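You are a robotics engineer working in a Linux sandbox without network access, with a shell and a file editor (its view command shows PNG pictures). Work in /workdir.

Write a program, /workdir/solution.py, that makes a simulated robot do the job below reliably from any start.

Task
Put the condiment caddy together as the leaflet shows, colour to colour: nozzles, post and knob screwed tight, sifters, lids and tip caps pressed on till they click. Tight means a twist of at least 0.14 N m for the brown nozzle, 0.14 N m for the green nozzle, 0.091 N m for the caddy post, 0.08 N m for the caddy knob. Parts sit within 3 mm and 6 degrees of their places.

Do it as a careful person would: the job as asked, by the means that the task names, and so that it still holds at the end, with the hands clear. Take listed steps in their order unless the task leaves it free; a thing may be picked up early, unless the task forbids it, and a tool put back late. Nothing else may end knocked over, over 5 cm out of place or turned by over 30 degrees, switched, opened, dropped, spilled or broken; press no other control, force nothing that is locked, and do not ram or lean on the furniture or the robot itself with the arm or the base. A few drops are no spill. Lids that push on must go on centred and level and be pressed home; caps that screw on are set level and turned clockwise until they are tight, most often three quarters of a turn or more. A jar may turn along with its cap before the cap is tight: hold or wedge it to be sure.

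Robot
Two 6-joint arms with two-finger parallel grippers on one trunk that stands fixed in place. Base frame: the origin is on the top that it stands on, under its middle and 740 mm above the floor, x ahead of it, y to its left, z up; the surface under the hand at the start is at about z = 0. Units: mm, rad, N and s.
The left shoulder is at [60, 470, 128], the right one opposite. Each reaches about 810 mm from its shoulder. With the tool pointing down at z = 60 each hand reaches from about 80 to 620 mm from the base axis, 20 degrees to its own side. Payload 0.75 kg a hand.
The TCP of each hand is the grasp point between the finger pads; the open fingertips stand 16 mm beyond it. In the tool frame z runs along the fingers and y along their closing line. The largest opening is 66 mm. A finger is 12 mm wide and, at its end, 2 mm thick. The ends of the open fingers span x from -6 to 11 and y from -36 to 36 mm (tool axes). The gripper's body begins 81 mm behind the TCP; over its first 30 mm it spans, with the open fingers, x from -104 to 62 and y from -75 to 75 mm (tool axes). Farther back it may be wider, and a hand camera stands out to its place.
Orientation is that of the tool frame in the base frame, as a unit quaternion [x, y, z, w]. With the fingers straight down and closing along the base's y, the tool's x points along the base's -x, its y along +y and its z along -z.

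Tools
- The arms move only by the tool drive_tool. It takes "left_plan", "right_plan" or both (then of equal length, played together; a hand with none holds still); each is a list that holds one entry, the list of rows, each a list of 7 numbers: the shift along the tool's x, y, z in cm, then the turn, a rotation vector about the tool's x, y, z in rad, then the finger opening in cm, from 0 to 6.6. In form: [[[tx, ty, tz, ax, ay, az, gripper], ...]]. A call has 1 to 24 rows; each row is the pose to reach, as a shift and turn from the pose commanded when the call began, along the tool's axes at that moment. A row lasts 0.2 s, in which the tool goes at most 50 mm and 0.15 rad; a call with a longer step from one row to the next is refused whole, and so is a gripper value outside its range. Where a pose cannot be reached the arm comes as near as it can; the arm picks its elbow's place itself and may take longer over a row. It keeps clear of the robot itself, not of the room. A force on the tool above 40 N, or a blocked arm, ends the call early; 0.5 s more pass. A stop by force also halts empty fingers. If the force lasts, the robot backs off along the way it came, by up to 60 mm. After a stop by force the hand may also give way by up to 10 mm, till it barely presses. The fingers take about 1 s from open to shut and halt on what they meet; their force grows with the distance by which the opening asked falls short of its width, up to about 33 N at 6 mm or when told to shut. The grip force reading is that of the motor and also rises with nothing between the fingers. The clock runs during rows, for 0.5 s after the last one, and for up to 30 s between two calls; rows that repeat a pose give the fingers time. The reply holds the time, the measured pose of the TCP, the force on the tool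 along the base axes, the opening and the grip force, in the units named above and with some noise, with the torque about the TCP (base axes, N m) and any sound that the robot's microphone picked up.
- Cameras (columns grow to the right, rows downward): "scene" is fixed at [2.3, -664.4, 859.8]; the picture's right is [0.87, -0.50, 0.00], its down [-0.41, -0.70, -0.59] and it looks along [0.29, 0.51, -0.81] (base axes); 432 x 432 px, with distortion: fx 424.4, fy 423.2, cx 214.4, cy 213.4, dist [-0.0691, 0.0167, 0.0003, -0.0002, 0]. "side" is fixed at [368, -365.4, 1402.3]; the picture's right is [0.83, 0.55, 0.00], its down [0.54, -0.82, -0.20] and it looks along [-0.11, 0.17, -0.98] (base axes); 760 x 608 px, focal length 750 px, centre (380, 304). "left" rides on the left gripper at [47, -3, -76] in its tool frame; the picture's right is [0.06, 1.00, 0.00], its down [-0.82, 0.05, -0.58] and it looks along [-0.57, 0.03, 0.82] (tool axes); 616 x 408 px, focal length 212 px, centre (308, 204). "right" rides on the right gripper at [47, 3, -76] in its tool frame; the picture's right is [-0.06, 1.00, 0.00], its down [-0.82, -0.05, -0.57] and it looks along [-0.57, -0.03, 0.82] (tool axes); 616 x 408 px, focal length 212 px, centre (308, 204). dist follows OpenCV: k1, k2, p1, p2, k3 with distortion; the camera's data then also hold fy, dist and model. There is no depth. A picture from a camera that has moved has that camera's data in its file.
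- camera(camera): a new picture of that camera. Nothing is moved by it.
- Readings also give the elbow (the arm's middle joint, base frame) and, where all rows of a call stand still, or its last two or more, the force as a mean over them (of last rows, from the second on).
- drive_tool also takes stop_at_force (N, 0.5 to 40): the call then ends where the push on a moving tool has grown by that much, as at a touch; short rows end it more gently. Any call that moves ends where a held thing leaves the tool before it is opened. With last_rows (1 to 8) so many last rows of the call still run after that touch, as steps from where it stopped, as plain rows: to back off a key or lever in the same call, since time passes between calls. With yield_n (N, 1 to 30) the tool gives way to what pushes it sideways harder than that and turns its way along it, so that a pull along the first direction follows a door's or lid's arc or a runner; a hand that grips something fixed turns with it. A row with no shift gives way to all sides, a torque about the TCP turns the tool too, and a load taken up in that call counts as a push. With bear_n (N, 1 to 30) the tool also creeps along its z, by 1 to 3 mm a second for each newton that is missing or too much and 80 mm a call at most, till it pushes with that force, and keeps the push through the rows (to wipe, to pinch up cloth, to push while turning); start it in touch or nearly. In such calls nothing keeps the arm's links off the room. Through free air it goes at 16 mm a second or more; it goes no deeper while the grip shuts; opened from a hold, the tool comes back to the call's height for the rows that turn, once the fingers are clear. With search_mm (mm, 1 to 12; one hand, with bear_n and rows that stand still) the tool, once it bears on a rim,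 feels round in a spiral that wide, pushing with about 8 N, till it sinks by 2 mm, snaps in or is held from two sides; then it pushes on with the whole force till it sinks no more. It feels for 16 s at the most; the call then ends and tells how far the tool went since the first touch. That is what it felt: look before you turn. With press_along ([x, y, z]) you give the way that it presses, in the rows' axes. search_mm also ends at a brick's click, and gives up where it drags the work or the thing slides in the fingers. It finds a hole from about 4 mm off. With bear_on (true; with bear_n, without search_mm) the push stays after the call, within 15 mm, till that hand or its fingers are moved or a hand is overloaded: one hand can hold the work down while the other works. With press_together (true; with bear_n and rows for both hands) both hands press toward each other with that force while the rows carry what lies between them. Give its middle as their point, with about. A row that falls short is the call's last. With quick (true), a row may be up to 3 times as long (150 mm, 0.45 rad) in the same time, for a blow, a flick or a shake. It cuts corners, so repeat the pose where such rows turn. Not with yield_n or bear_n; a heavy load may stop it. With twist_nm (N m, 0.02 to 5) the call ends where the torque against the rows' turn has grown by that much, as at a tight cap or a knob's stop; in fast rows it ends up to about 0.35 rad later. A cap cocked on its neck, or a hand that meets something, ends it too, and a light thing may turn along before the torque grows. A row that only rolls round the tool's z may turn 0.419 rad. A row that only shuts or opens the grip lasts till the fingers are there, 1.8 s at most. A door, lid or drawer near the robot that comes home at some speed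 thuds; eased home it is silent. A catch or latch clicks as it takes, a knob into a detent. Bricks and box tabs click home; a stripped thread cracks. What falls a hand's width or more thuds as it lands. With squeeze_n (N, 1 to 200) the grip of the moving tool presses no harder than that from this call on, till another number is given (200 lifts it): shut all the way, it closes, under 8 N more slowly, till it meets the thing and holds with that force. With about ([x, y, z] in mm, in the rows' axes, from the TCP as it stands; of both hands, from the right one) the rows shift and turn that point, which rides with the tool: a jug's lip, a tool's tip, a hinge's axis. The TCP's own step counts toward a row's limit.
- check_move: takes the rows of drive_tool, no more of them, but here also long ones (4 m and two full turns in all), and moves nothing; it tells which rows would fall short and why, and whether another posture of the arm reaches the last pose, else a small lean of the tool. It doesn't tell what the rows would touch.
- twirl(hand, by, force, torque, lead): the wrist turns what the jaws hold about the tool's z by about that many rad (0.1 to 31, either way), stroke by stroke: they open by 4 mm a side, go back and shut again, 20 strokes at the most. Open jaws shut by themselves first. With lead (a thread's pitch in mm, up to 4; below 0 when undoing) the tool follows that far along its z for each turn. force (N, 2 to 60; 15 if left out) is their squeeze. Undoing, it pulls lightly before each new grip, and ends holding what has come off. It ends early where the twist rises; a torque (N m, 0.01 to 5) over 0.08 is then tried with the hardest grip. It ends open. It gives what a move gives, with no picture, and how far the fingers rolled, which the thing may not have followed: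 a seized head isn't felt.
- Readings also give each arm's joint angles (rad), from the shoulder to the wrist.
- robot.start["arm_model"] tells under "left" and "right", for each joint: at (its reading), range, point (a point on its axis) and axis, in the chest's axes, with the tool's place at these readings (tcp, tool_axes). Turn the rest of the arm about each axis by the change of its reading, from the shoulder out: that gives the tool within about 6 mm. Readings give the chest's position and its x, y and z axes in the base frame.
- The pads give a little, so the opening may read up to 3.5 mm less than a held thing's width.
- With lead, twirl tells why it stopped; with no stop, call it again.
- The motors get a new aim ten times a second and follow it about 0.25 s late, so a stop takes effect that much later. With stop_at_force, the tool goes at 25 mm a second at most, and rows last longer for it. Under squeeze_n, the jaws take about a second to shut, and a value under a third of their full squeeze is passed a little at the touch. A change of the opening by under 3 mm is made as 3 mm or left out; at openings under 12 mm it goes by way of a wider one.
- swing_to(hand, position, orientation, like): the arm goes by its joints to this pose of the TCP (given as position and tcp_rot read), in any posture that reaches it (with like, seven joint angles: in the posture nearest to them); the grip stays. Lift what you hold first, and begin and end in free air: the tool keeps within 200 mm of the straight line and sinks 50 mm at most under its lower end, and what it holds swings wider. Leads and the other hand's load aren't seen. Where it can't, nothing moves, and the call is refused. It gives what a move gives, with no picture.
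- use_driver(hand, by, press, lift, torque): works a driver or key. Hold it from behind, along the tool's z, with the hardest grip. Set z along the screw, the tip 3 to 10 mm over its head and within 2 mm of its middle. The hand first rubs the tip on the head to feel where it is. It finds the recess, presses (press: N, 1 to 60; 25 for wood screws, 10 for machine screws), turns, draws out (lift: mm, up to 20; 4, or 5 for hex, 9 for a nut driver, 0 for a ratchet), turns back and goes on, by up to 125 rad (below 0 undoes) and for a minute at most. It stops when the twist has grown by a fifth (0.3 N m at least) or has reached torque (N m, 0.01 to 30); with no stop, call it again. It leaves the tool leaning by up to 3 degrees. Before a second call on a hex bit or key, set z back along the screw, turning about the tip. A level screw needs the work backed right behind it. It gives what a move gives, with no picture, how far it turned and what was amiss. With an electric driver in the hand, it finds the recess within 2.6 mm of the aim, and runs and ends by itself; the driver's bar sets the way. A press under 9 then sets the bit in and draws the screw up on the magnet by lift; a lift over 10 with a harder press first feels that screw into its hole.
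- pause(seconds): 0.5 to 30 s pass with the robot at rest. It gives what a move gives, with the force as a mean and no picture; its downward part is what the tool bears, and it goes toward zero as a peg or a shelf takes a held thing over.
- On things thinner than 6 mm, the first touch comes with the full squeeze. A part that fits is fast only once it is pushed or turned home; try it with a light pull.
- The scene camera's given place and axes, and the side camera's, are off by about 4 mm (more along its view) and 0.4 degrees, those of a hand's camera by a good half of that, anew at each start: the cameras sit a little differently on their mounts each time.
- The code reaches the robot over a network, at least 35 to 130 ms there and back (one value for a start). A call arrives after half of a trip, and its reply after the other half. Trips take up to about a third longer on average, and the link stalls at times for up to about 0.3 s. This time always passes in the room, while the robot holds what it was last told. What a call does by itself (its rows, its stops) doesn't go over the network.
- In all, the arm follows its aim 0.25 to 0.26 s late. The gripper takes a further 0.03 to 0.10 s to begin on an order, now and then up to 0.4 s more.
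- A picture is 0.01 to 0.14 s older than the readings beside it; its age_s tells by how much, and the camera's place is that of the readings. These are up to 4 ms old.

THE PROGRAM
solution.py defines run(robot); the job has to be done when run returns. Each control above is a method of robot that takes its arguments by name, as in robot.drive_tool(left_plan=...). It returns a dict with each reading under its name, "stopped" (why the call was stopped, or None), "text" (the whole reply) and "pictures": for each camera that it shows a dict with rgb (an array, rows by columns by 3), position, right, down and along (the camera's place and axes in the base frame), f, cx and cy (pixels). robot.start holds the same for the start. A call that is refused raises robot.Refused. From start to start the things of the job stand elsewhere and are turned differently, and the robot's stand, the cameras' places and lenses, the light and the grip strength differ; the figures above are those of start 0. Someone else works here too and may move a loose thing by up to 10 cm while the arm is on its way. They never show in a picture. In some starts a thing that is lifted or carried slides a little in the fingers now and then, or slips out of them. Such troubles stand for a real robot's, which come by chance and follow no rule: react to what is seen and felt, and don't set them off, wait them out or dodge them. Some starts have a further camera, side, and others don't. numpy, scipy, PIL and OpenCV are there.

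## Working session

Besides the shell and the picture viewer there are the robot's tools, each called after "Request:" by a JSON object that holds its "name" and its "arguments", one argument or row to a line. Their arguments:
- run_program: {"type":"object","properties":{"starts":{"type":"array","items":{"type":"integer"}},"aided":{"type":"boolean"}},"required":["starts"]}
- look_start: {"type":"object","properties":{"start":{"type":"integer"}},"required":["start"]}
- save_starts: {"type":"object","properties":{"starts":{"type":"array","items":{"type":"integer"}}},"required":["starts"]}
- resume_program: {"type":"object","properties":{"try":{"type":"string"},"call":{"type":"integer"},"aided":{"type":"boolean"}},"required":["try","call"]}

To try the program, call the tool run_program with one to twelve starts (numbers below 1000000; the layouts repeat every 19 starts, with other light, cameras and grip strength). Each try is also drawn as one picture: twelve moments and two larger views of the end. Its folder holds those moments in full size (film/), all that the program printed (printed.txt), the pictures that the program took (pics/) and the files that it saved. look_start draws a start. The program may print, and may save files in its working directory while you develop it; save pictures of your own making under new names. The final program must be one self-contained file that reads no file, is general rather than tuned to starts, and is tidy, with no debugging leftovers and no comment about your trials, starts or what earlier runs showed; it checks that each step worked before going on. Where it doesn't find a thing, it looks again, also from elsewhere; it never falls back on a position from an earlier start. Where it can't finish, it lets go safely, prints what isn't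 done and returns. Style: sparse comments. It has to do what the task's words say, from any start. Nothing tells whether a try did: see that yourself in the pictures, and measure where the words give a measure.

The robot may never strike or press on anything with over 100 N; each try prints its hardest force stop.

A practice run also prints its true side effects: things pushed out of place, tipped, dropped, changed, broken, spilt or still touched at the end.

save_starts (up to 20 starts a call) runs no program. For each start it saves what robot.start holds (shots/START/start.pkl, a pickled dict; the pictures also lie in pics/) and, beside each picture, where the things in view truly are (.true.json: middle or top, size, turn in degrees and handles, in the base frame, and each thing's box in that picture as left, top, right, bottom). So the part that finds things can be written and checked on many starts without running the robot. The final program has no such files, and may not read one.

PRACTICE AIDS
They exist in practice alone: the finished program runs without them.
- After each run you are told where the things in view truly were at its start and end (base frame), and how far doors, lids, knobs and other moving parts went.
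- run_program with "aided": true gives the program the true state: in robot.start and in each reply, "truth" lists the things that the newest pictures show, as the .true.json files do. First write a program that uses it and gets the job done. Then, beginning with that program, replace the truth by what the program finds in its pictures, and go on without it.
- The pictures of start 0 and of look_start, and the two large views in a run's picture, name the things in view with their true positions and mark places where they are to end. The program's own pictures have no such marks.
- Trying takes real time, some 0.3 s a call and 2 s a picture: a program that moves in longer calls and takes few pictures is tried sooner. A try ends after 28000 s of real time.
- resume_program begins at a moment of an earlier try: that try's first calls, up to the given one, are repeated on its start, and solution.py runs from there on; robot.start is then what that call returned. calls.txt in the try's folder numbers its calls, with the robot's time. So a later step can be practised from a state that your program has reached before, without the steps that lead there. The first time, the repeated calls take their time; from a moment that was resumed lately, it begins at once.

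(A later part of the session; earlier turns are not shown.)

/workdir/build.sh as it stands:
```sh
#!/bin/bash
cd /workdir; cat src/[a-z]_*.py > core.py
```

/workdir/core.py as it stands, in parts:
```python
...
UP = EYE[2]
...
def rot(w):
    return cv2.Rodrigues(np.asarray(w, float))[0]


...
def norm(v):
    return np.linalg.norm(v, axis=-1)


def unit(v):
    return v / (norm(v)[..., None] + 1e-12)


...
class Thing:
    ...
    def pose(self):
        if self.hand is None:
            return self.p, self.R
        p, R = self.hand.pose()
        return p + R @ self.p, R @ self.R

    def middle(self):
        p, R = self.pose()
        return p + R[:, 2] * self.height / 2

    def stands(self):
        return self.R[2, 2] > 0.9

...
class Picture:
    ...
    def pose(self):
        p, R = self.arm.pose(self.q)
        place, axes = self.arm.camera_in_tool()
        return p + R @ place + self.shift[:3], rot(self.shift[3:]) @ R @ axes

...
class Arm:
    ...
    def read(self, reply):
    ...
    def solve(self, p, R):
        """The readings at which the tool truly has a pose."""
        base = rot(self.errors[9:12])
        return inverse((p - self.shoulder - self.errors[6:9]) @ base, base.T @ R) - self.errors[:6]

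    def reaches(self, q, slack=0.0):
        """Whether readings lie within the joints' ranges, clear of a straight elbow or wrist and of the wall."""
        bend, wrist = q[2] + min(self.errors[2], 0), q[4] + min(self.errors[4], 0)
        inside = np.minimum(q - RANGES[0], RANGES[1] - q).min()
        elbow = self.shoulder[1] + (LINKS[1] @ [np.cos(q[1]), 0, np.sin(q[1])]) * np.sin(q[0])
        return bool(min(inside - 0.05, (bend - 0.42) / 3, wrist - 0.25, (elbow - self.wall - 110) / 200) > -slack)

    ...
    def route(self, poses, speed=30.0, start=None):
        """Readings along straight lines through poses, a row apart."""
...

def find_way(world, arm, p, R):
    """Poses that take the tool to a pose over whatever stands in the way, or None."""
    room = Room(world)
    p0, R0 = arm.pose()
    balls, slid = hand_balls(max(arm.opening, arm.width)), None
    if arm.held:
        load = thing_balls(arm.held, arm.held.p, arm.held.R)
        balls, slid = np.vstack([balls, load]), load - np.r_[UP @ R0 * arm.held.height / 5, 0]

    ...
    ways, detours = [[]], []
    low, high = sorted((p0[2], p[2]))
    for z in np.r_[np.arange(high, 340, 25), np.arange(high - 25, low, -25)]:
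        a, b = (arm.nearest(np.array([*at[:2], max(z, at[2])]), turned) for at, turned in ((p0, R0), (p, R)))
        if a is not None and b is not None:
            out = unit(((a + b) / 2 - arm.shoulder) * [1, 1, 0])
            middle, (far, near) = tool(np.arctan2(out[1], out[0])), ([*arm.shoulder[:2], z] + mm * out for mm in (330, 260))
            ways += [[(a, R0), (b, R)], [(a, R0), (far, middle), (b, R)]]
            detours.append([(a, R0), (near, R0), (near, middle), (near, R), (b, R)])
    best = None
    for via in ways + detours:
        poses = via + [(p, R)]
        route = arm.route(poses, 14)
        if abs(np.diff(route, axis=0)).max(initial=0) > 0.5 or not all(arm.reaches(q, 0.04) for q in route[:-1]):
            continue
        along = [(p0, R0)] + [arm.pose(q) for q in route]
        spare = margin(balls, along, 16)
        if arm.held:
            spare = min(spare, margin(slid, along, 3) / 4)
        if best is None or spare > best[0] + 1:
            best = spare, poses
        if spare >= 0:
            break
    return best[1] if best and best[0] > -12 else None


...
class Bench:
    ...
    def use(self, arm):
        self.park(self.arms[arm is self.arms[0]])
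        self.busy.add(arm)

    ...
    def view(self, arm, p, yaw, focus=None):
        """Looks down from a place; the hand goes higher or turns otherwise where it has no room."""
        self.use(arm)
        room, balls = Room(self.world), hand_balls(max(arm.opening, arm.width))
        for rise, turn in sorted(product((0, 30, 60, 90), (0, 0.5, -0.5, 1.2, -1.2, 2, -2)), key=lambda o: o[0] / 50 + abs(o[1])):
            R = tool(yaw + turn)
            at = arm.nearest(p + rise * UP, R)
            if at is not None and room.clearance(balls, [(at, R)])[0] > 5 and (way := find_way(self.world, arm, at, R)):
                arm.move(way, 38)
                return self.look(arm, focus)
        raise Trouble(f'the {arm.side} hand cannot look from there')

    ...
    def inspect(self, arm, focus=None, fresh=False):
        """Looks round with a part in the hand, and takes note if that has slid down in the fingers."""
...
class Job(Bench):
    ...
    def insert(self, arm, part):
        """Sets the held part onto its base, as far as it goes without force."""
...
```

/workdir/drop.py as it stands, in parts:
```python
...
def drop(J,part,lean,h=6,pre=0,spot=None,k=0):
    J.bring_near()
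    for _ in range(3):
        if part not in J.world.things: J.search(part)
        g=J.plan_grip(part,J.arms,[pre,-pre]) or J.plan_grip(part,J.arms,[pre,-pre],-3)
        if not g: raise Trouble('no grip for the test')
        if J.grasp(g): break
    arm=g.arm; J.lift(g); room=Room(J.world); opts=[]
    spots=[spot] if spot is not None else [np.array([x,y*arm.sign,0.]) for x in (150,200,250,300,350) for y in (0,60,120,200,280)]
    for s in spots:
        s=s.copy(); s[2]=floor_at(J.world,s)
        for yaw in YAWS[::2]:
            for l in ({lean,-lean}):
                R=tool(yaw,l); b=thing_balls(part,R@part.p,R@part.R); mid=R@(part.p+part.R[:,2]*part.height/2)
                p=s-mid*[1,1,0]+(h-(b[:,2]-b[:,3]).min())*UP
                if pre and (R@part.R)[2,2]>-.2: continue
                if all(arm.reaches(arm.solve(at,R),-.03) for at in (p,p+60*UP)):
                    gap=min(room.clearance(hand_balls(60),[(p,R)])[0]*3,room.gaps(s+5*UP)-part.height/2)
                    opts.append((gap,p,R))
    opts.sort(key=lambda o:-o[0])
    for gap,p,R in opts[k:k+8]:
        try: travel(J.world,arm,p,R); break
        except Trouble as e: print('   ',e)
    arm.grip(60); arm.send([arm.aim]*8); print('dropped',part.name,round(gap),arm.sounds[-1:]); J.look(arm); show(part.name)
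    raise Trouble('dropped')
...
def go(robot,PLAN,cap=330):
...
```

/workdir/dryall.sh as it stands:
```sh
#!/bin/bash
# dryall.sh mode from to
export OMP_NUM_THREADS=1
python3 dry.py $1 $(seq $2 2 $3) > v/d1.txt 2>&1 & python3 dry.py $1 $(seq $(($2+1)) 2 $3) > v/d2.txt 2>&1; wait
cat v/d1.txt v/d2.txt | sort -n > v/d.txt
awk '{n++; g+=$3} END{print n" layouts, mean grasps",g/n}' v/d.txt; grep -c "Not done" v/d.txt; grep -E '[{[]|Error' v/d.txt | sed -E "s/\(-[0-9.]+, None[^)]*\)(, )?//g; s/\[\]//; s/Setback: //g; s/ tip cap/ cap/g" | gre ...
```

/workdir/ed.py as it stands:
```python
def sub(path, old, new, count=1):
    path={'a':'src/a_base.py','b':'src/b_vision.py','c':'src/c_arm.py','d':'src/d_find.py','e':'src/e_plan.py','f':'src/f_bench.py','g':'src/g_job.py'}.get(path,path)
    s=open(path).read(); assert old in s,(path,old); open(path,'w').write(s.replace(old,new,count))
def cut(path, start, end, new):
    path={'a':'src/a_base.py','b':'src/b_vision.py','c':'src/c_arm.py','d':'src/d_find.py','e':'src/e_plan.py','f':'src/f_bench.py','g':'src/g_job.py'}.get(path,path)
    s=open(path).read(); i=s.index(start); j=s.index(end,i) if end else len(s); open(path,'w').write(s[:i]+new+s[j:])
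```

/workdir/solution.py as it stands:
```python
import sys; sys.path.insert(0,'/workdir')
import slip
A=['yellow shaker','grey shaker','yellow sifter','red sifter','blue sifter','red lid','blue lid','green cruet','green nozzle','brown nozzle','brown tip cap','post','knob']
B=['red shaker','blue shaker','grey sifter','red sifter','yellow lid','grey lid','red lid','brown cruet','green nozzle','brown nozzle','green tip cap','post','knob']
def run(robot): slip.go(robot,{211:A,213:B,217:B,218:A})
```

```bash
cd /workdir && cat > t71.py <<'EOF'
import sys
from dry import *
import traceback
def tr(cls,n):
    f=getattr(cls,n)
    def g(J,*a,**kw):
        try: r=f(J,*a,**kw)
        except Trouble as e:
            if n in('grasp','set_down','insert'):
                print('  TROUBLE',n,e,[f'{x.name}:{x.lineno}' for x in traceback.extract_tb(e.__traceback__) if 'core' in x.filename],[(a.pose()[0].round(),a.q.round(2)) for a in J.busy])
            raise
        finally:
            if n=='grasp' and a[0].part.kind in sys.argv[1] and not a[0].part.stands(): G=a[0]; print(G.arm.side,G.part.name,G.part.middle().round(),G.part.R[:,2].round(2),'yaw',round(G.yaw,2),'lean',round(G.lean,2),G.opening,'q',G.arm.solve(*G.pose()).round(2))
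        return r
    setattr(cls,n,g)
for c,n in((Bench,'grasp'),(Bench,'set_down'),(Job,'insert')): tr(c,n)
exec(open('t70.py').read())
EOF
export OMP_NUM_THREADS=1; (python3 t71.py lid,nozzle,knob 14 16 > v/e1.txt 2>&1 & python3 t71.py lid,nozzle,knob 1 7 > v/e2.txt 2>&1; wait); cat v/e1.txt v/e2.txt | grep -v -E "nozzle|knob" | uniq | sed 's/array//g; s/  */ /g' | cut -c1-260 | awk '!s[$0]++' | head -70
```

```text
left yellow lid [281. 389. 25.] [-0.63 -0.78 0. ] yaw -3.14 lean 0.79 55.5 q [-0.99 0.03 2.53 0.86 1.06 -2.5 ]
right red lid [ 205. -191. 14.] [-0. 0. -1.] yaw 0.0 lean 0.79 55.5 q [ 1.58 0.17 2.37 -1.1 0.93 2.38]
right red lid [ 120. -165. 21.] [-0.71 -0.71 0. ] yaw -3.14 lean 0.79 55.5 q [ 1.79 -0.03 2.63 -1.56 0.62 2.33]
 TROUBLE grasp the right hand cannot look from there ['grasp:1536', 'view:1356'] [(([ 104., -102., 67.]), ([ 1.69, -0.05, 2.46, -1.5 , 0.41, -1.22]))]
 TROUBLE grasp the right hand cannot look from there ['grasp:1536', 'view:1356'] [(([ 83., -139., 109.]), ([ 1.8 , -0.27, 2.5 , -1.15, 0.55, -1.53]))]
right grey lid [247. -97. 25.] [-0.95 -0.32 0. ] yaw -3.14 lean 0.79 55.5 q [ 1.43 0.26 2.17 -1.28 0.71 2.08]
left blue lid [273. 378. 14.] [ 0. 0. -1.] yaw 0.52 lean 0.79 55.5 q [-1.09 -0.04 2.7 1.09 0.9 -2.51]
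left blue lid [315. 420. 25.] [-0.5 -0.87 0. ] yaw 0.0 lean -0.79 55.5 q [-0.79 0.1 2.45 0.89 1.05 0.66]
left yellow lid [371. 452. 25.] [ 0.61 -0.79 0. ] yaw 0.0 lean 0 55.5 q [-0.05 0.07 2.18 -0.06 0.89 0.83]
left yellow lid [120. 120. 21.] [-0.97 0.26 0. ] yaw -3.14 lean 0.79 55.5 q [-1.8 0.24 2.2 0.95 0.98 -2.3 ]
right red lid [ 208. -146. 14.] [ 0. -0. -1.] yaw 0.0 lean 0.79 55.5 q [ 1.57 0.27 2.2 -1.04 0.96 2.28]
right red lid [ 120. -165. 21.] [-0.71 -0.71 0. ] yaw -3.14 lean 0.79 55.5 q [ 1.78 -0.03 2.63 -1.54 0.62 2.32]
 TROUBLE grasp the right hand cannot look from there ['grasp:1536', 'view:1356'] [(([ 104., -103., 67.]), ([ 1.68, -0.05, 2.45, -1.48, 0.42, -1.23]))]
 TROUBLE grasp the right hand cannot look from there ['grasp:1536', 'view:1356'] [(([ 90., -127., 95.]), ([ 1.75, -0.2 , 2.49, -1.23, 0.5 , -1.46]))]
right grey lid [ 229. -146. 14.] [-0. -0. -1.] yaw 0.0 lean 0.79 55.5 q [ 1.5 0.27 2.2 -1.07 0.93 2.25]
right grey lid [ 240. -120. 25.] [ 0.71 -0.71 0. ] yaw -3.14 lean 0.79 55.5 q [ 0.72 0.37 1.99 0.91 1.08 -2.24]
left blue lid [275. 371. 25.] [ 0.99 -0.16 0. ] yaw 0.0 lean 0 55.5 q [-0.4 -0.15 2.44 -0.06 0.85 -0.29]
left blue lid [120. 120. 21.] [-0.97 0.26 0. ] yaw -3.14 lean 0.79 55.5 q [-1.8 0.24 2.2 0.95 0.98 -2.3 ]
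left yellow lid [355. 514. 10.] [-0. 0. -1.] yaw -1.05 lean 0.79 55.5 q [ 0.66 0.18 2.37 -0.98 0.98 2.43]
left yellow lid [255. 330. 25.] [0.26 0.97 0. ] yaw 0.0 lean -0.79 55.5 q [ 0.03 0.04 2.54 -0.88 1.03 -0.63]
right red lid [136. -53. 10.] [-0. -0. -1.] yaw 1.05 lean 0.79 55.5 q [ 1.54 0.19 2.35 -1.78 0.36 2.2 ]
 TROUBLE set_down no clear way for the right arm ['set_down:1684', 'travel:1213'] [(([133., -57., 42.]), ([ 1.54, 0.12, 2.33, -1.56, 0.35, 1.98]))]
 TROUBLE set_down no clear way for the right arm ['set_down:1684', 'travel:1213'] [(([133., -57., 67.]), ([ 1.54, 0.05, 2.31, -1.31, 0.35, 1.71]))]
 TROUBLE set_down no clear way for the right arm ['set_down:1684', 'travel:1213'] [(([133., -57., 92.]), ([ 1.54, -0.01, 2.28, -1.09, 0.38, 1.46]))]
right red lid [135. -53. 82.] [-0. -0. -1.] yaw -0.26 lean -0.79 55.5 q [1.01 0.41 1.68 0.82 1.39 1. ]
 TROUBLE grasp no clear way for the right arm ['grasp:1538', 'travel:1213'] [(([113., -82., 94.]), ([ 1.41, 0.18, 1.79, 0.06, 1.18, -2.02]))]
right red lid [120. -75. 21.] [-0.71 -0.71 0. ] yaw 0.0 lean -0.79 55.5 q [ 1.71 0.18 2.34 -1.36 0.61 -1.01]
right grey lid [ 218. -131. 14.] [ 0. -0. -1.] yaw 0.26 lean 0.79 55.5 q [ 1.49 0.2 2.3 -1.16 0.79 2.19]
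left grey lid [120. 45. 21.] [-0.71 0.71 0. ] yaw -3.14 lean -0.3 55.5 q [-1.35 0.56 1.47 -0.16 1.35 -0.52]
left grey lid [120. 195. 21.] [-0.97 0.26 0. ] yaw -3.14 lean 0.79 55.5 q [-1.91 0.08 2.5 1.02 0.95 -2.41]
left blue lid [377. 416. 25.] [ 0. -1. 0.] yaw 0.0 lean 0 55.5 q [-0.18 0.08 2.16 0. 0.87 1.39]
left blue lid [330. 405. 25.] [-0.26 0.97 0. ] yaw -3.14 lean 0.79 55.5 q [ 0.32 0.04 2.5 -1.02 0.95 2.39]
left yellow lid [315. 349. 14.] [-0. 0. -1.] yaw 0.0 lean 0.79 55.5 q [-0.82 -0.11 2.79 1.71 0.56 -2.56]
left yellow lid [255. 300. 25.] [0.5 0.87 0. ] yaw 0.0 lean -0.79 55.5 q [-0.12 0.14 2.39 -0.86 1.13 -0.72]
right red lid [ 236. -127. 25.] [ 0.29 -0.96 0. ] yaw -3.14 lean 0.79 55.5 q [ 0.73 0.18 2.3 1.32 0.74 -2.18]
right grey lid [ 239. -112. 14.] [ 0. -0. -1.] yaw 0.26 lean 0.79 55.5 q [ 1.44 0.26 2.21 -1.19 0.77 2.16]
right grey lid [ 120. -135. 21.] [-0.97 -0.26 0. ] yaw -3.14 lean 0.79 55.5 q [ 1.82 0.21 2.26 -0.97 0.98 2.29]
 TROUBLE set_down no clear way for the right arm ['set_down:1684', 'travel:1213'] [(([ 115., -136., 54.]), ([ 1.82, 0.15, 2.25, -0.93, 1.03, 2.21]))]
 TROUBLE set_down no clear way for the right arm ['set_down:1684', 'travel:1213'] [(([ 115., -136., 79.]), ([ 1.82, 0.08, 2.22, -0.89, 1.08, 2.13]))]
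 TROUBLE set_down no clear way for the right arm ['set_down:1684', 'travel:1213'] [(([ 115., -136., 104.]), ([ 1.82, 0.02, 2.19, -0.85, 1.13, 2.05]))]
right grey lid [ 120. -135. 93.] [-0.97 -0.26 0. ] yaw -3.14 lean 0.79 55.5 q [ 1.82 0.02 2.19 -0.85 1.13 2.05]
 TROUBLE set_down no clear way for the right arm ['set_down:1684', 'travel:1213'] [(([ 115., -136., 125.]), ([ 1.82, -0.02, 2.16, -0.82, 1.18, 1.98]))]
 TROUBLE set_down no clear way for the right arm ['set_down:1684', 'travel:1213'] [(([ 115., -136., 150.]), ([ 1.82, -0.07, 2.12, -0.8 , 1.24, 1.91]))]
 TROUBLE set_down no clear way for the right arm ['set_down:1684', 'travel:1213'] [(([ 115., -136., 176.]), ([ 1.82, -0.1 , 2.07, -0.78, 1.3 , 1.84]))]
right grey lid [ 120. -135. 165.] [-0.96 -0.26 -0. ] yaw -3.14 lean 0.79 55.5 q [ 1.82 -0.1 2.07 -0.78 1.3 1.84]
 TROUBLE set_down no clear way for the right arm ['set_down:1684', 'travel:1213'] [(([ 115., -136., 198.]), ([ 1.82, -0.13, 2.02, -0.77, 1.35, 1.78]))]
 TROUBLE set_down no clear way for the right arm ['set_down:1684', 'travel:1213'] [(([ 115., -136., 223.]), ([ 1.82, -0.15, 1.95, -0.75, 1.41, 1.72]))]
 TROUBLE set_down no clear way for the right arm ['set_down:1684', 'travel:1213'] [(([ 115., -136., 248.]), ([ 1.82, -0.17, 1.89, -0.75, 1.47, 1.66]))]
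right grey lid [ 120. -134. 237.] [-0.96 -0.27 -0. ] yaw -3.14 lean 0.79 55.5 q [ 1.82 -0.17 1.89 -0.74 1.46 1.66]
left blue lid [311. 256. 14.] [ 0. 0. -1.] yaw -1.05 lean 0.79 55.5 q [-0.43 -0.02 2.67 -2.05 0.45 2.39]
left blue lid [255. 300. 25.] [0.5 0.87 0. ] yaw 0.0 lean -0.79 55.5 q [-0.12 0.14 2.39 -0.86 1.13 -0.72]
```

```bash
cd /workdir && cat > t72.py <<'EOF'
import sys,inspect
from dry import *
src=inspect.getsource(core.find_way).replace('def find_way','def fw2').replace("        if abs(np.diff(route","        print('   via',len(via),[v[0].round().tolist() for v in via[:2]],'jump',round(abs(np.diff(route, axis=0)).max(initial=0),2),'bad',[q.round(2).tolist() for q in route[:-1] if not arm.reaches(q,.04)][:1])\n        if abs(np.diff(route").replace("        if best is None or","        print('      spare',spare)\n        if best is None or")
ns=dict(core.__dict__); ns['print']=print; exec(src,ns)
fw=core.find_way; N=[0]
def find_way(world,arm,p,R):
    w=fw(world,arm,p,R)
    if not w and N[0]<1:
        N[0]+=1; print('FROM',arm.pose()[0].round(),arm.q.round(2),'TO',p.round(),arm.solve(p,R).round(2)); ns['fw2'](world,arm,p,R); sys.exit()
    return w
core.find_way=find_way
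exec(open('t70.py').read())
EOF
export OMP_NUM_THREADS=1; for k in 14 7 1; do python3 t72.py lid,nozzle,knob $k > v/e1.txt; head -8 v/e1.txt | cut -c1-200; echo ...; tail -7 v/e1.txt | cut -c1-200; done
```

```text
FROM [ 104. -102.   67.] [ 1.69 -0.05  2.46 -1.5   0.41 -1.22] TO [122. -75.  78.] [ 1.43  0.24  1.77 -0.05  1.12  1.42]
   via 0 [] jump 0.09 bad []
      spare -47.07777665638168
   via 2 [[104.0, -102.0, 78.0], [122.0, -75.0, 78.0]] jump 0.1 bad []
      spare -45.787369762919845
   via 3 [[104.0, -102.0, 78.0], [106.0, -143.0, 78.0]] jump 0.12 bad []
      spare -20.51385351087862
   via 2 [[104.0, -102.0, 102.0], [122.0, -75.0, 102.0]] jump 0.1 bad []
...
      spare -39.68555538718096
   via 3 [[104.0, -102.0, 152.0], [106.0, -143.0, 152.0]] jump 0.12 bad []
      spare -15.003911239224664
   via 5 [[104.0, -102.0, 78.0], [96.0, -212.0, 78.0]] jump 0.12 bad [[1.75, -0.3, 2.67, -1.38, 0.46, -1.3]]
   via 5 [[104.0, -102.0, 102.0], [96.0, -212.0, 102.0]] jump 0.12 bad [[1.73, -0.33, 2.58, -1.18, 0.49, -1.54]]
   via 5 [[104.0, -102.0, 128.0], [96.0, -212.0, 128.0]] jump 0.12 bad [[1.71, -0.3, 2.45, -1.03, 0.52, -1.74]]
   via 5 [[104.0, -102.0, 152.0], [96.0, -212.0, 152.0]] jump 0.12 bad [[1.7, -0.3, 2.36, -0.9, 0.57, -1.89]]
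FROM [ 104. -118.   67.] [ 1.67 -0.1   2.51 -1.43  0.44 -1.21] TO [122. -90.  78.] [1.39 0.19 1.84 0.05 1.11 1.39]
   via 0 [] jump 0.09 bad []
      spare -35.83250598026167
   via 2 [[104.0, -118.0, 78.0], [122.0, -90.0, 78.0]] jump 0.09 bad []
      spare -34.478821459003704
   via 3 [[104.0, -118.0, 78.0], [107.0, -143.0, 78.0]] jump 0.12 bad []
      spare -16.053843493499514
   via 2 [[104.0, -118.0, 102.0], [122.0, -90.0, 102.0]] jump 0.1 bad []
...
      spare -16.053843493499514
   via 2 [[104.0, -118.0, 102.0], [122.0, -90.0, 102.0]] jump 0.1 bad []
      spare -31.67664014086715
   via 3 [[104.0, -118.0, 102.0], [107.0, -143.0, 102.0]] jump 0.12 bad []
      spare -13.911073621985963
   via 5 [[104.0, -118.0, 78.0], [97.0, -213.0, 78.0]] jump 0.12 bad [[1.73, -0.31, 2.67, -1.29, 0.48, -1.32]]
   via 5 [[104.0, -118.0, 102.0], [97.0, -213.0, 102.0]] jump 0.12 bad [[1.7, -0.3, 2.54, -1.1, 0.5, -1.56]]
FROM [133. -57.  42.] [ 1.54  0.12  2.33 -1.56  0.35  1.98] TO [115. -84.  51.] [ 1.6   0.03  2.42 -1.5   0.39 -1.18]
   via 0 [] jump 0.12 bad []
      spare -19.518303370403864
   via 2 [[133.0, -57.0, 51.0], [115.0, -84.0, 51.0]] jump 0.12 bad []
      spare -19.979193250351045
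   via 3 [[133.0, -57.0, 51.0], [112.0, -144.0, 51.0]] jump 0.13 bad []
      spare -23.35729782882713
   via 2 [[133.0, -57.0, 76.0], [115.0, -84.0, 76.0]] jump 0.12 bad []
...
      spare -14.115272151149355
   via 5 [[133.0, -57.0, 51.0], [101.0, -213.0, 51.0]] jump 0.11 bad [[1.72, -0.32, 2.8, -1.47, 0.46, 2.03]]
   via 5 [[133.0, -57.0, 76.0], [101.0, -213.0, 76.0]] jump 0.12 bad [[1.66, -0.33, 2.69, -1.25, 0.45, 1.74]]
   via 5 [[133.0, -57.0, 101.0], [101.0, -213.0, 101.0]] jump 0.11 bad [[1.62, -0.32, 2.57, -1.05, 0.46, 1.48]]
   via 5 [[133.0, -57.0, 126.0], [101.0, -213.0, 126.0]] jump 0.11 bad [[1.61, -0.34, 2.48, -0.87, 0.5, 1.27]]
   via 5 [[133.0, -57.0, 151.0], [101.0, -213.0, 151.0]] jump 0.12 bad [[1.58, -0.3, 2.35, -0.74, 0.54, 1.11]]
   via 5 [[133.0, -57.0, 176.0], [101.0, -213.0, 176.0]] jump 0.11 bad [[1.58, -0.33, 2.29, -0.64, 0.61, 0.99]]
```

```bash
cd /workdir && python3 - <<'EOF'
from ed import *
sub('e','''            detours.append([(a, R0), (near, R0), (near, middle), (near, R), (b, R)])
''','''            detours += [[(a, R0), (at, R0), (at, middle), (at, R), (b, R)] for at in (near, far + [90, 0, 0])]
''')
EOF
./build.sh; export OMP_NUM_THREADS=1; (python3 t70.py lid,nozzle,knob 14 16 20 22 24 26 28 30 32 34 36 38 40 > v/e1.txt 2>&1 & python3 t70.py lid,nozzle,knob 1 7 21 23 25 27 29 31 33 35 37 39 41 > v/e2.txt 2>&1; wait); cat v/e1.txt v/e2.txt | sed -E "s/(yellow|red|grey|blue|green|brown) //g; s/'//g" | cut -c1-330
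```

```text
14 [(lid, 90, 2), (lid, 180, 7), (lid, 90, 2), (lid, 180, 3), (nozzle, 124, 3), (nozzle, 124, 3), (knob, 90, 2)] {Setback: the right hand cannot look from there.: 5, Not done: lid.: 1} 
16 [(lid, 90, 3), (lid, 180, 7), (lid, 180, 3), (lid, 90, 3), (nozzle, 124, 3), (nozzle, 124, 3), (knob, 90, 2)] {Setback: the right hand cannot look from there.: 5, Not done: lid.: 1} 
1 [(lid, 180, 3), (lid, 90, 2), (lid, 180, 3), (lid, 90, 2), (nozzle, 90, 2), (nozzle, 90, 3), (knob, 64, 2)]  [(-1.9, lid, grasp>view>move, mast, ball38, 14/19)]
3 [(lid, 90, 3), (lid, 180, 3), (lid, 90, 3), (lid, 180, 3), (nozzle, 124, 3), (nozzle, 90, 3), (knob, 180, 3)]  
5 [(lid, 90, 2), (lid, 180, 3), (lid, 90, 2), (lid, 180, 3), (nozzle, 124, 3), (nozzle, 90, 2), (knob, 64, 2)]  
7 [(lid, 90, 2), (lid, 180, 3), (lid, 90, 3), (lid, 180, 3), (nozzle, 90, 2), (nozzle, 90, 3), (knob, 90, 2)]  
9 [(lid, 180, 3), (lid, 90, 2), (lid, 180, 3), (lid, 180, 3), (nozzle, 90, 3), (nozzle, 124, 3), (knob, 64, 2)]  
11 [(lid, 90, 3), (lid, 90, 3), (lid, 90, 2), (lid, 180, 3), (nozzle, 90, 3), (nozzle, 124, 3), (knob, 180, 3)]  
13 [(lid, 180, 3), (lid, 180, 3), (lid, 90, 2), (lid, 180, 3), (nozzle, 90, 3), (nozzle, 124, 3), (knob, 64, 2)]  
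15 [(lid, 90, 2), (lid, 180, 3), (lid, 180, 3), (lid, 90, 3), (nozzle, 90, 3), (nozzle, 124, 3), (knob, 90, 2)]  
17 [(lid, 180, 3), (lid, 90, 2), (lid, 180, 3), (lid, 180, 3), (nozzle, 124, 3), (nozzle, 124, 3), (knob, 64, 2)]  
0 [(lid, 180, 3), (lid, 180, 3), (lid, 90, 3), (lid, 180, 3), (nozzle, 124, 3), (nozzle, 124, 3), (knob, 64, 2)]  
2 [(lid, 90, 3), (lid, 90, 2), (lid, 180, 3), (lid, 90, 2), (nozzle, 90, 2), (nozzle, 90, 3), (knob, 64, 3)]  
1 [(lid, 180, 3), (lid, 180, 4), (lid, 180, 3), (lid, 90, 3), (nozzle, 124, 3), (nozzle, 124, 3), (knob, 64, 2)] {Setback: no clear way for the right arm.: 1} [(-4.2, lid, set_down>travel>move, mast, ball52, 17/31), (-1.8, lid, grasp>view>move, mast, ball38, 14/19)]
7 [(lid, 180, 3), (lid, 90, 2), (lid, 180, 6), (lid, 180, 3), (nozzle, 124, 3), (nozzle, 124, 3), (knob, 180, 3)] {Setback: no clear way for the right arm.: 3} 
2 [(lid, 90, 2), (lid, 90, 2), (lid, 90, 3), (lid, 90, 2), (nozzle, 90, 3), (nozzle, 90, 3), (knob, 64, 2)]  
4 [(lid, 90, 2), (lid, 90, 2), (lid, 90, 2), (lid, 180, 3), (nozzle, 124, 3), (nozzle, 90, 3), (knob, 64, 2)]  
6 [(lid, 180, 3), (lid, 180, 3), (lid, 90, 2), (lid, 90, 3), (nozzle, 90, 3), (nozzle, 90, 2), (knob, 64, 2)]  
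8 [(lid, 180, 3), (lid, 90, 3), (lid, 90, 2), (lid, 180, 3), (nozzle, 90, 2), (nozzle, 124, 3), (knob, 90, 2)]  
10 [(lid, 90, 2), (lid, 90, 3), (lid, 90, 2), (lid, 180, 3), (nozzle, 124, 3), (nozzle, 124, 3), (knob, 90, 3)]  
12 [(lid, 90, 2), (lid, 90, 2), (lid, 180, 3), (lid, 180, 3), (nozzle, 90, 3), (nozzle, 90, 2), (knob, 64, 2)]  
14 [(lid, 90, 2), (lid, 90, 2), (lid, 180, 6), (lid, 90, 5)] {Setback: no clear way for the right arm.: 17, Setback: the right hand cannot look from there.: 14, Not done: lid, lid, cruet, cruet, nozzle, nozzle, tip cap, tip cap, post, knob.: 1} [(-4.1, lid, set_down>travel>move, mast, ball52, 29/58)]
16 [(lid, 90, 3), (lid, 180, 3), (lid, 90, 3), (lid, 180, 3), (nozzle, 90, 3), (nozzle, 124, 3), (knob, 180, 3)]  
18 [(lid, 180, 3), (lid, 90, 2), (lid, 90, 3), (lid, 90, 3), (nozzle, 90, 2), (nozzle, 90, 2), (knob, 64, 2)]  
1 [(lid, 180, 3), (lid, 90, 3), (lid, 180, 3), (lid, 90, 2), (nozzle, 124, 3), (nozzle, 124, 3), (knob, 64, 2)]  [(-1.9, lid, grasp>view>move, mast, ball38, 14/19)]
3 [(lid, 180, 3), (lid, 180, 3), (lid, 180, 3), (lid, 180, 3), (nozzle, 90, 2), (nozzle, 124, 3), (knob, 180, 3)]  
```

```bash
cd /workdir && python3 - <<'EOF'
from ed import *
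sub('e','''            detours += [[(a, R0), (at, R0), (at, middle), (at, R), (b, R)] for at in (near, far + [90, 0, 0])]
''','''            # Close to the trunk there is no room to turn the hand; the arm draws in or swings out for that.
            swing = rot(UP * 0.45 * arm.sign)
            c, d = (arm.shoulder + swing @ (at - arm.shoulder) for at in (a, b))
            detours += [[(a, R0), (near, R0), (near, middle), (near, R), (b, R)],
                        [(a, R0), (c, swing @ R0), ((c + d) / 2, swing @ middle), (d, swing @ R), (b, R)]]
''')
EOF
./build.sh; export OMP_NUM_THREADS=1; (python3 t70.py lid,nozzle,knob 14 16 20 33 39 52 54 58 > v/e1.txt 2>&1 & python3 t70.py lid,nozzle,knob 1 7 45 64 71 73 77 83 > v/e2.txt 2>&1; wait); cat v/e1.txt v/e2.txt | sed -E "s/(yellow|red|grey|blue|green|brown) //g; s/'//g" | cut -c1-330
```

```text
14 [(lid, 90, 2), (lid, 180, 3), (lid, 90, 2), (lid, 180, 3), (nozzle, 124, 3), (nozzle, 124, 3), (knob, 90, 2)]  
16 [(lid, 90, 3), (lid, 180, 3), (lid, 180, 3), (lid, 90, 3), (nozzle, 124, 3), (nozzle, 124, 3), (knob, 90, 2)]  
1 [(lid, 180, 3), (lid, 90, 2), (lid, 180, 3), (lid, 90, 2), (nozzle, 90, 2), (nozzle, 90, 3), (knob, 64, 2)]  
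14 [(lid, 90, 2), (lid, 90, 2), (lid, 180, 3), (lid, 90, 2), (nozzle, 124, 3), (nozzle, 90, 3), (knob, 90, 2)]  
1 [(lid, 180, 3), (lid, 90, 3), (lid, 180, 3), (lid, 90, 2), (nozzle, 124, 3), (nozzle, 124, 3), (knob, 64, 2)]  
14 [(lid, 180, 3), (lid, 90, 2), (lid, 180, 3), (lid, 180, 3), (nozzle, 90, 2), (nozzle, 124, 3), (knob, 90, 2)]  
16 [(lid, 180, 3), (lid, 180, 3), (lid, 180, 3), (lid, 90, 2), (nozzle, 124, 3), (nozzle, 90, 2), (knob, 90, 3)]  
1 [(lid, 180, 3), (lid, 90, 3), (lid, 90, 3), (lid, 90, 2), (nozzle, 90, 2), (nozzle, 124, 3), (knob, 90, 2)]  
1 [(lid, 180, 3), (lid, 180, 3), (lid, 180, 3), (lid, 90, 3), (nozzle, 124, 3), (nozzle, 124, 3), (knob, 64, 2)]  
7 [(lid, 180, 3), (lid, 90, 2), (lid, 180, 3), (lid, 180, 3), (nozzle, 124, 3), (nozzle, 124, 3), (knob, 180, 3)]  
7 [(lid, 180, 3), (lid, 180, 3), (lid, 90, 3), (lid, 180, 3), (nozzle, 90, 3), (nozzle, 124, 3), (knob, 180, 3)]  
7 [(lid, 90, 2), (lid, 180, 3), (lid, 90, 3), (lid, 90, 3), (nozzle, 90, 2), (nozzle, 124, 3), (knob, 90, 2)]  
14 [(lid, 90, 2), (lid, 180, 3), (lid, 180, 3), (lid, 180, 3), (nozzle, 124, 3), (nozzle, 124, 3), (knob, 90, 2)]  
16 [(lid, 90, 2), (lid, 180, 3), (lid, 90, 3), (lid, 90, 2), (nozzle, 90, 2), (nozzle, 124, 3), (knob, 64, 3)]  
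1 [(lid, 180, 3), (lid, 90, 3), (lid, 90, 3), (lid, 180, 3), (nozzle, 124, 3), (nozzle, 90, 2), (knob, 180, 3)]  
7 [(lid, 90, 2), (lid, 90, 3), (lid, 180, 3), (lid, 180, 3), (nozzle, 124, 3), (nozzle, 124, 3), (knob, 90, 2)]  
```

```bash
cd /workdir && ./dryall.sh s 0 60
```

```text
61 layouts, mean grasps 29.0656
0
3 grasps 30  ['green cap/end']   12s
4 grasps 29   [0.31]  10s
12 grasps 32  ['green cap/end', 'brown cap/end']   13s
13 grasps 31  ['brown cap/end']   13s
22 grasps 31   [0.38]  12s
25 grasps 28  ['brown cap/end']   10s
28 grasps 30   [0.41]  14s
39 grasps 28  ['green cap/end']   13s
45 grasps 27   [0.46]  8s
46 grasps 32  ['green cap/end']   13s
53 grasps 30   [0.29]  13s
56 grasps 31  ['brown cap/end/0.3']   11s
57 grasps 30   [0.48]  9s
58 grasps 27    [(-8.2, 'yellow shaker', 'aim_at_seat>travel>move', 'brown cruet', 'ball8', '1/44')] 12s
59 grasps 30  ['brown cap/end/0.3']   10s
```

```bash
cd /workdir && export OMP_NUM_THREADS=1; K='shaker,cruet,sifter,tip cap,post'; (python3 t70.py "$K" $(seq 100 2 136) > v/e1.txt 2>&1 & python3 t70.py "$K" $(seq 101 2 137) > v/e2.txt 2>&1; wait); cat v/e1.txt v/e2.txt | sed -E "s/(yellow|red|grey|blue|green|brown) //g; s/'//g; s/\([a-z ]+, [0-9]+, [123]\)(, )?//g" | cut -c1-330; grep -n "drop.go" -r runs/*/solution.py 2>/dev/null | tail -3 | cut -c1-400
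```

```text
5 [(cruet, 90, 4), (cruet, 90, 4), (post, 90, 4)]  
7 [(cruet, 90, 6), ] {Setback: the right hand cannot look from there.: 5, Not done: cruet, nozzle, tip cap.: 1} [(-2.8, shaker, set_down>travel>move, socket, ball58, 1/20)]
9 []  
11 [(post, 90, 4)]  
13 [(shaker, 90, 6), ] {Setback: the left hand cannot look from there.: 5, Not done: shaker, sifter, lid.: 1} 
15 []  
17 [] {Setback: no hand can get at the post.: 5, Not done: post, knob.: 1} 
0 [(post, 90, 0)] {Setback: no hand can get at the post.: 5, Not done: post, knob.: 1} 
2 [(cruet, 90, 4), ]  
4 [(cruet, 90, 4), ]  
6 [(cruet, 90, 4), ]  
8 []  
10 []  
12 [(cruet, 90, 4), (post, 90, 6)] {Setback: the right hand cannot look from there.: 5, Not done: post, knob.: 1} 
14 [(post, 90, 4)]  [(-2.0, post, grasp>travel>move, lid, ball17, 2/3), (-3.2, post, fetch>grasp>move, lid, ball17, 1/3)]
16 []  
18 []  
1 [(shaker, 90, 6), (sifter, 104, 5), (cruet, 90, 4), (post, 90, 4)] {Setback: the right hand cannot look from there.: 5, Setback: there is no room to set the sifter down.: 5, Setback: there is no room to set the post down.: 4, Setback: no hand can get at the post.: 1, Setback: no clear way for the right arm.: 4, Not done: shake
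3 [(cruet, 90, 4), ]  
6 [(cruet, 90, 4), ]  
8 [(post, 90, 0)] {Setback: no hand can get at the post.: 5, Not done: post, knob.: 1} 
10 [(post, 90, 0)] {Setback: no hand can get at the post.: 5, Not done: post, knob.: 1} 
12 [(cruet, 90, 4), ]  [(-3.9, post, fetch>grasp>move, rim, ball21, 2/3)]
14 []  [(-2.3, post, fetch>grasp>move, rim, ball19, 2/3)]
16 []  
18 []  
1 [(shaker, 90, 6), (sifter, 180, 5), (cruet, 90, 6), ] {Setback: the right hand cannot look from there.: 5, Setback: there is no room to set the sifter down.: 5, Setback: there is no room to set the cruet down.: 2, Setback: there is no room to set the post down.: 1, Not done: shaker, sifter, sifter, lid, lid.: 1} 
3 [(post, 90, 0)] {Setback: no hand can get at the post.: 5, Not done: post, knob.: 1} 
5 [(cruet, 90, 4), ]  [(-2.7, sifter, fetch>grasp>move, shaker, ball35, 4/5)]
7 [(cruet, 90, 4), ]  
9 [(post, 90, 0)] {Setback: no hand can get at the post.: 5, Not done: post, knob.: 1} 
11 [(post, 90, 6)] {Setback: the left hand cannot look from there.: 5, Not done: post, knob.: 1} 
13 []  [(-1.4, post, fetch>grasp>move, socket, ball10, 2/3)]
15 []  
17 [] {Setback: no hand can get at the post.: 5, Not done: post, knob.: 1} 
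0 []  [(-2.9, post, fetch>grasp>move, leaflet, ball2, 2/3)]
2 [(post, 90, 0)] {Setback: no hand can get at the post.: 5, Not done: post, knob.: 1} 
4 [(cruet, 90, 4), ]  
runs/033_start33/solution.py:5:def run(robot): drop.go(robot,PLAN)
runs/033_start48/solution.py:5:def run(robot): drop.go(robot,PLAN)
runs/033_start67/solution.py:5:def run(robot): drop.go(robot,PLAN)
```

```bash
cd /workdir && export OMP_NUM_THREADS=1; K='shaker,cruet,sifter,tip cap,post'; sed -i 's/a\[0\].part.kind in sys.argv\[1\] and not a\[0\].part.stands()/a[0].part.kind in ("shaker","cruet","post")/' t71.py; (for k in 102 108 126; do python3 t71.py "$K" $k | grep -B2 -m1 TROUBLE; done > v/e1.txt 2>&1 & for k in 134 115 125; do python3 t71.py "$K" $k | grep -B2 -m1 TROUBLE; done > v/e2.txt 2>&1; wait); cat v/e1.txt v/e2.txt | sed 's/array//g; s/  */ /g' | cut -c1-240
```

```text
left green cruet [311. 337. 25.] [-0.87 -0.5 0. ] yaw -3.14 lean 0.79 55 q [-1.04 0.07 2.51 1.02 0.93 -2.51]
left green cruet [300. 330. 59.] [0. 0. 1.] yaw 0.0 lean 0 55 q [-0.5 -0.12 2.25 -0.05 1. -0.61]
 TROUBLE grasp the right hand cannot look from there ['grasp:1540', 'view:1360'] [(([ 320., -440., 250.]), ([ 0.09, -0.32, 1.83, 0.05, 1.63, 0.09]))]
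right grey shaker [158. -98. 21.] [ 0.71 -0.71 0. ] yaw -3.14 lean 0.79 55 q [ 0.91 0.29 2.16 1.12 0.9 -2.18]
right grey shaker [ 165. -105. 34.] [0. 0. 1.] yaw 0.0 lean 0 55 q [1.28 0.23 1.91 0.05 0.99 1.34]
 TROUBLE grasp the left hand cannot look from there ['grasp:1540', 'view:1360'] [(([320., 440., 250.]), ([-0.11, -0.32, 1.83, 0.02, 1.65, -0.16]))]
right brown cruet [ 397. -469. 25.] [-0.5 -0.87 0. ] yaw -3.14 lean 0.79 55 q [-0.48 0.19 2.33 1.11 0.95 -2.33]
right brown cruet [ 390. -480. 59.] [0. 0. 1.] yaw 0.0 lean 0 55 q [-0.04 0.05 2.05 0.04 1.06 -0.04]
 TROUBLE grasp the right hand cannot look from there ['grasp:1540', 'view:1360'] [(([ 373., -149., 290.]), ([0.79, 0.39, 0.82, 0.04, 1.95, 0.79]))]
left red shaker [120. 150. 34.] [0. 0. 1.] yaw 0.0 lean 0 55 q [-1.38 0.07 2.14 0. 0.91 -1.38]
right grey shaker [ 344. -169. 25.] [ 0.73 -0.69 0. ] yaw 0.0 lean 0 55 q [0.76 0.35 1.79 0.06 1.01 1.51]
 TROUBLE grasp the right hand cannot look from there ['grasp:1540', 'view:1360'] [(([123., -62., 91.]), ([1.39, 0.25, 1.7 , 0.06, 1.2 , 1.91]))]
left red shaker [120. 150. 34.] [0. 0. 1.] yaw 0.0 lean 0 55 q [-1.38 0.07 2.14 0. 0.91 -1.38]
right grey shaker [ 345. -160. 25.] [ 0.5 -0.87 0. ] yaw 0.0 lean 0 55 q [0.77 0.36 1.77 0.06 1.02 1.82]
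 TROUBLE grasp the right hand cannot look from there ['grasp:1540', 'view:1360'] [(([123., -62., 91.]), ([1.39, 0.25, 1.7 , 0.06, 1.2 , 1.91]))]
right brown cruet [ 422. -280. 25.] [-0.37 -0.93 0. ] yaw -3.14 lean 0.79 55 q [ 0.16 0.23 2.26 1.3 0.67 -2.17]
left brown cruet [120. -45. 55.] [0. 0. 1.] yaw 0.0 lean 0 55 q [-1.44 0.64 1.14 -0.05 1.34 -1.51]
 TROUBLE grasp the left hand cannot look from there ['grasp:1540', 'view:1360'] [(([358., 95., 290.]), ([-0.89, 0.61, 0.44, -0.05, 2.08, -0.96]))]
```

```bash
cd /workdir && export OMP_NUM_THREADS=1; K='shaker,cruet,sifter,tip cap,post'; (for k in 102 108 126; do python3 t71.py "$K" $k | grep -A1 -m1 TROUBLE | tail -1; done > v/e1.txt 2>&1 & for k in 134 115 125; do python3 t71.py "$K" $k | grep -A1 -m1 TROUBLE | tail -1; done > v/e2.txt 2>&1; wait); cat v/e1.txt v/e2.txt | sed 's/array//g; s/  */ /g' | cut -c1-240
```

```text
right brown cruet [ 81. -62. 21.] [-0.27 0.96 0. ] yaw -3.14 lean -0.3 49 q [1.46 0.22 2.03 0.24 0.63 2.61]
left blue shaker [119. 30. 21.] [-0.46 -0.89 0. ] yaw -3.14 lean -0.3 55 q [-1.36 0.36 1.85 -0.27 0.74 -2.29]
right post [ 85. -103. 8.] [-0.1 0.99 0. ] yaw -3.14 lean -0.3 28 q [1.48 0.19 2.11 0.14 0.56 2.87]
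Traceback (most recent call last):
 File "/workdir/t71.py", line 17, in <module>
 exec(open('t70.py').read())
 ~~~~^^^^^^^^^^^^^^^^^^^^^^^
 File "<string>", line 24, in <module>
 File "<string>", line 23, in one
BrokenPipeError: [Errno 32] Broken pipe
Exception ignored on flushing sys.stdout:
BrokenPipeError: [Errno 32] Broken pipe
right grey shaker [112. -55. 21.] [ 0.87 -0.5 0. ] yaw -3.14 lean 0.79 55 q [ 1.05 0.4 1.96 1.02 1.03 -2.19]
right grey shaker [112. -55. 21.] [ 0.87 -0.5 0. ] yaw -3.14 lean 0.79 55 q [ 1.05 0.4 1.96 1.02 1.03 -2.19]
left post [84. 3. 8.] [0.93 0.37 0. ] yaw -3.14 lean 0.79 28 q [-1.1 0.57 1.68 -0.93 1.14 2.07]
```

```bash
cd /workdir && python3 - <<'EOF'
from ed import *
sub('f','''        """Looks down from a place; the hand goes higher or turns otherwise where it has no room."""
        self.use(arm)
''','''        """Looks down from a place; the hand keeps off the trunk, and rises or turns where it has no room."""
        self.use(arm)
        p = p + max(155 - norm(p[:2]), 0) * unit(p * [1, 1, 0])
''')
EOF
./build.sh; export OMP_NUM_THREADS=1; K='shaker,cruet,sifter,tip cap,post'; (python3 t70.py "$K" 102 108 126 > v/e1.txt 2>&1 & python3 t70.py "$K" 134 115 125 > v/e2.txt 2>&1; wait); cat v/e1.txt v/e2.txt | sed -E "s/(yellow|red|grey|blue|green|brown) //g; s/'//g; s/\([a-z ]+, [0-9]+, [123]\)(, )?//g" | cut -c1-330
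```

```text
7 [(cruet, 90, 4), ]  [(-2.8, shaker, set_down>travel>move, socket, ball58, 1/20), (-3.6, cruet, set_down>travel>move, mast, ball58, 6/26), (-2.4, post, fetch>grasp>move, rim, ball20, 2/3)]
13 [(shaker, 90, 4), ]  
12 [(cruet, 90, 4), (post, 90, 4)]  
1 [(cruet, 90, 4), ]  
1 [(cruet, 90, 4), (post, 90, 4)]  
11 []  
```

```bash
cd /workdir && cat runs/033_start33/solution.py; cat dev.py | head -70
```

```text
import sys; sys.path.insert(0,'/workdir')
import drop
PLAN={'32':[('post',.6)],'48':[('yellow shaker',),('yellow sifter',1.2,8,.5),('yellow lid',1.1,8,.5)],'33':[('brown cruet',),('brown nozzle',1.0)],
'67':[(n,1.25,35,.75) for n in ('blue lid','yellow sifter','grey lid','red lid','grey sifter','knob','red sifter','yellow lid')]}
def run(robot): drop.go(robot,PLAN)
# development harness: logs and checkpoints round core
import sys, os, pickle, time, traceback, functools
sys.path.insert(0,'/workdir')
import numpy as np, cv2
import core
from core import *
from dv import overlay, truth
from dev0 import Log
class Count(Log):
    def __init__(s,robot):
        s.truth={}; super().__init__(robot); s.n=0
    def _put(s,name,kw,rep):
        s.__dict__['n']=s.__dict__.get('n',-1)+1; s.truth.update(truth(rep)); s.t=rep.get('t',s.__dict__.get('t',0)); super()._put(name,kw,rep)
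G={'depth':0}
def log(*a):
    G['f'].write(f"{G['robot'].n:4d} {G['robot'].t:6.1f} "+'  '*G['depth']+' '.join(str(x) for x in a)+'\n'); G['f'].flush()
def save(J,name):
    r=J.arms[0].robot; pic=J.__dict__.pop('picture',None); reps=[a.reply for a in J.arms]
    for a in J.arms: a.robot=None; a.reply={k:v for k,v in a.reply.items() if k!='pictures'}
    os.makedirs('ck',exist_ok=True); pickle.dump(J,open(f'ck/{r.n:04d} {name}.ck','wb'))
    for a,rep in zip(J.arms,reps): a.robot=r; a.reply=rep
    J.picture=pic
def extra(rep):
    return [l for l in rep['text'].split('\n') if l and not l.startswith(('left_','right_','chest','t:','left joints','right joints','truth'))]
def brief(x):
    if isinstance(x,Thing): return x.name
    if isinstance(x,Arm): return x.side
    if isinstance(x,Grip): return f'Grip({x.arm.side},{x.part.name},yaw {x.yaw:.2f},lean {x.lean:.2f},open {x.opening})'
    if isinstance(x,np.ndarray): return str(x.round(1)) if x.size<8 else '..'
    if isinstance(x,(float,np.floating)): return f'{x:.2f}'
    if isinstance(x,(list,tuple)): return '['+','.join(brief(y) for y in x[:5])+']'
    if isinstance(x,(int,bool,np.bool_,str)): return str(x)
    return ''
def trace(cls,name):
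    f=getattr(cls,name)
    def g(self,*a,**k):
        log('>',name,*[brief(x) for x in a]); G['depth']+=1
        try: r=f(self,*a,**k)
        except Trouble as e: log('TROUBLE',e); raise
        finally: G['depth']-=1
        if brief(r): log('=',name,brief(r))
        return r
    setattr(cls,name,g)
def hook():
    for n in 'search adopt clearing_grip good_grip grasp lift lower withdraw set_down'.split(): trace(Bench,n)
    for n in 'review stand_up in_place check_caddy insert bear_on click regrip tighten screw screw_nozzle recover put_away'.split(): trace(Job,n)
    send=Arm.send
    def send2(a,aims,**k):
        r=send(a,aims,**k); p,R=a.pose(); h=a.held
        log(a.side[0],len(aims),p.round(1),'tilt',np.degrees(R[:2,2]).round(1),'q6 %.2f'%a.q[5],'F',a.force.round(1),'T',a.twist,'w',a.width,k or '',*extra(a.reply)); return r
    Arm.send=send2
    look=Bench.look
    def look2(J,arm,focus=None):
        if G['robot'].n>G.get('cap',1500): raise RuntimeError('call cap')
        snap=arm.snap; 
        def s2():
            pic=snap(); del arm.snap; save(J,'look'); return pic
        arm.snap=s2
        Q=look(J,arm,focus); log('LOOK',{t.name:round(float(q),2) for t,q in Q.items() if q is not None and t.kind!='tray'})
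        os.makedirs('ov',exist_ok=True); cv2.imwrite(f"ov/{G['robot'].n:04d}.jpg",overlay(J.world,J.picture,2),[1,88]); return Q
    Bench.look=look2
    track=World.track
    def track2(W,pic,t,*a):
        p0,R0=t.p,t.R; q=track(W,pic,t,*a)
        if a and norm(t.p-p0)>0: log('RECAPTURED',t.name,q,p0.round(1),'->',t.p.round(1))
        if t.hand and t.pieces: log('in hand',t.name,q and round(float(q),2),p0.round(1),'->',t.p.round(1),'axis',np.degrees(R0[:2,2]).round(1),'->',np.degrees(t.R[:2,2]).round(1))
        return q
    World.track=track2
    install=Job.install
    def install2(J,part):
```

```bash
cd /workdir && python3 - <<'EOF'
from ed import *
sub('drop.py',"    spots=[spot] if","    if isinstance(spot,str): spot=[t for t in J.parts if t.name==spot][0].p+[3,2,0]\n    spots=[spot] if")
EOF
cat > solution.py <<'EOF'
import sys; sys.path.insert(0,'/workdir')
import drop
def plan(cs,on):
    out=[(cs[0]+' shaker',0,17,0,on)] if on else [(cs[0]+' shaker',)]
    out+=[(cs[0]+' sifter',1.25,20,.75)]
    for c in cs[1:]: out+=[(c+' shaker',),(c+' sifter',1.25,20,.75)]
    return out
PLAN={'211':plan(['yellow','red','blue'],'yellow sifter'),'218':plan(['grey','blue','red'],None),'213':plan(['red','grey','yellow'],'grey sifter'),'217':plan(['blue','yellow','grey'],'blue lid')}
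def run(robot): drop.go(robot,PLAN,cap=620)
EOF
```

```text
(no output)
```

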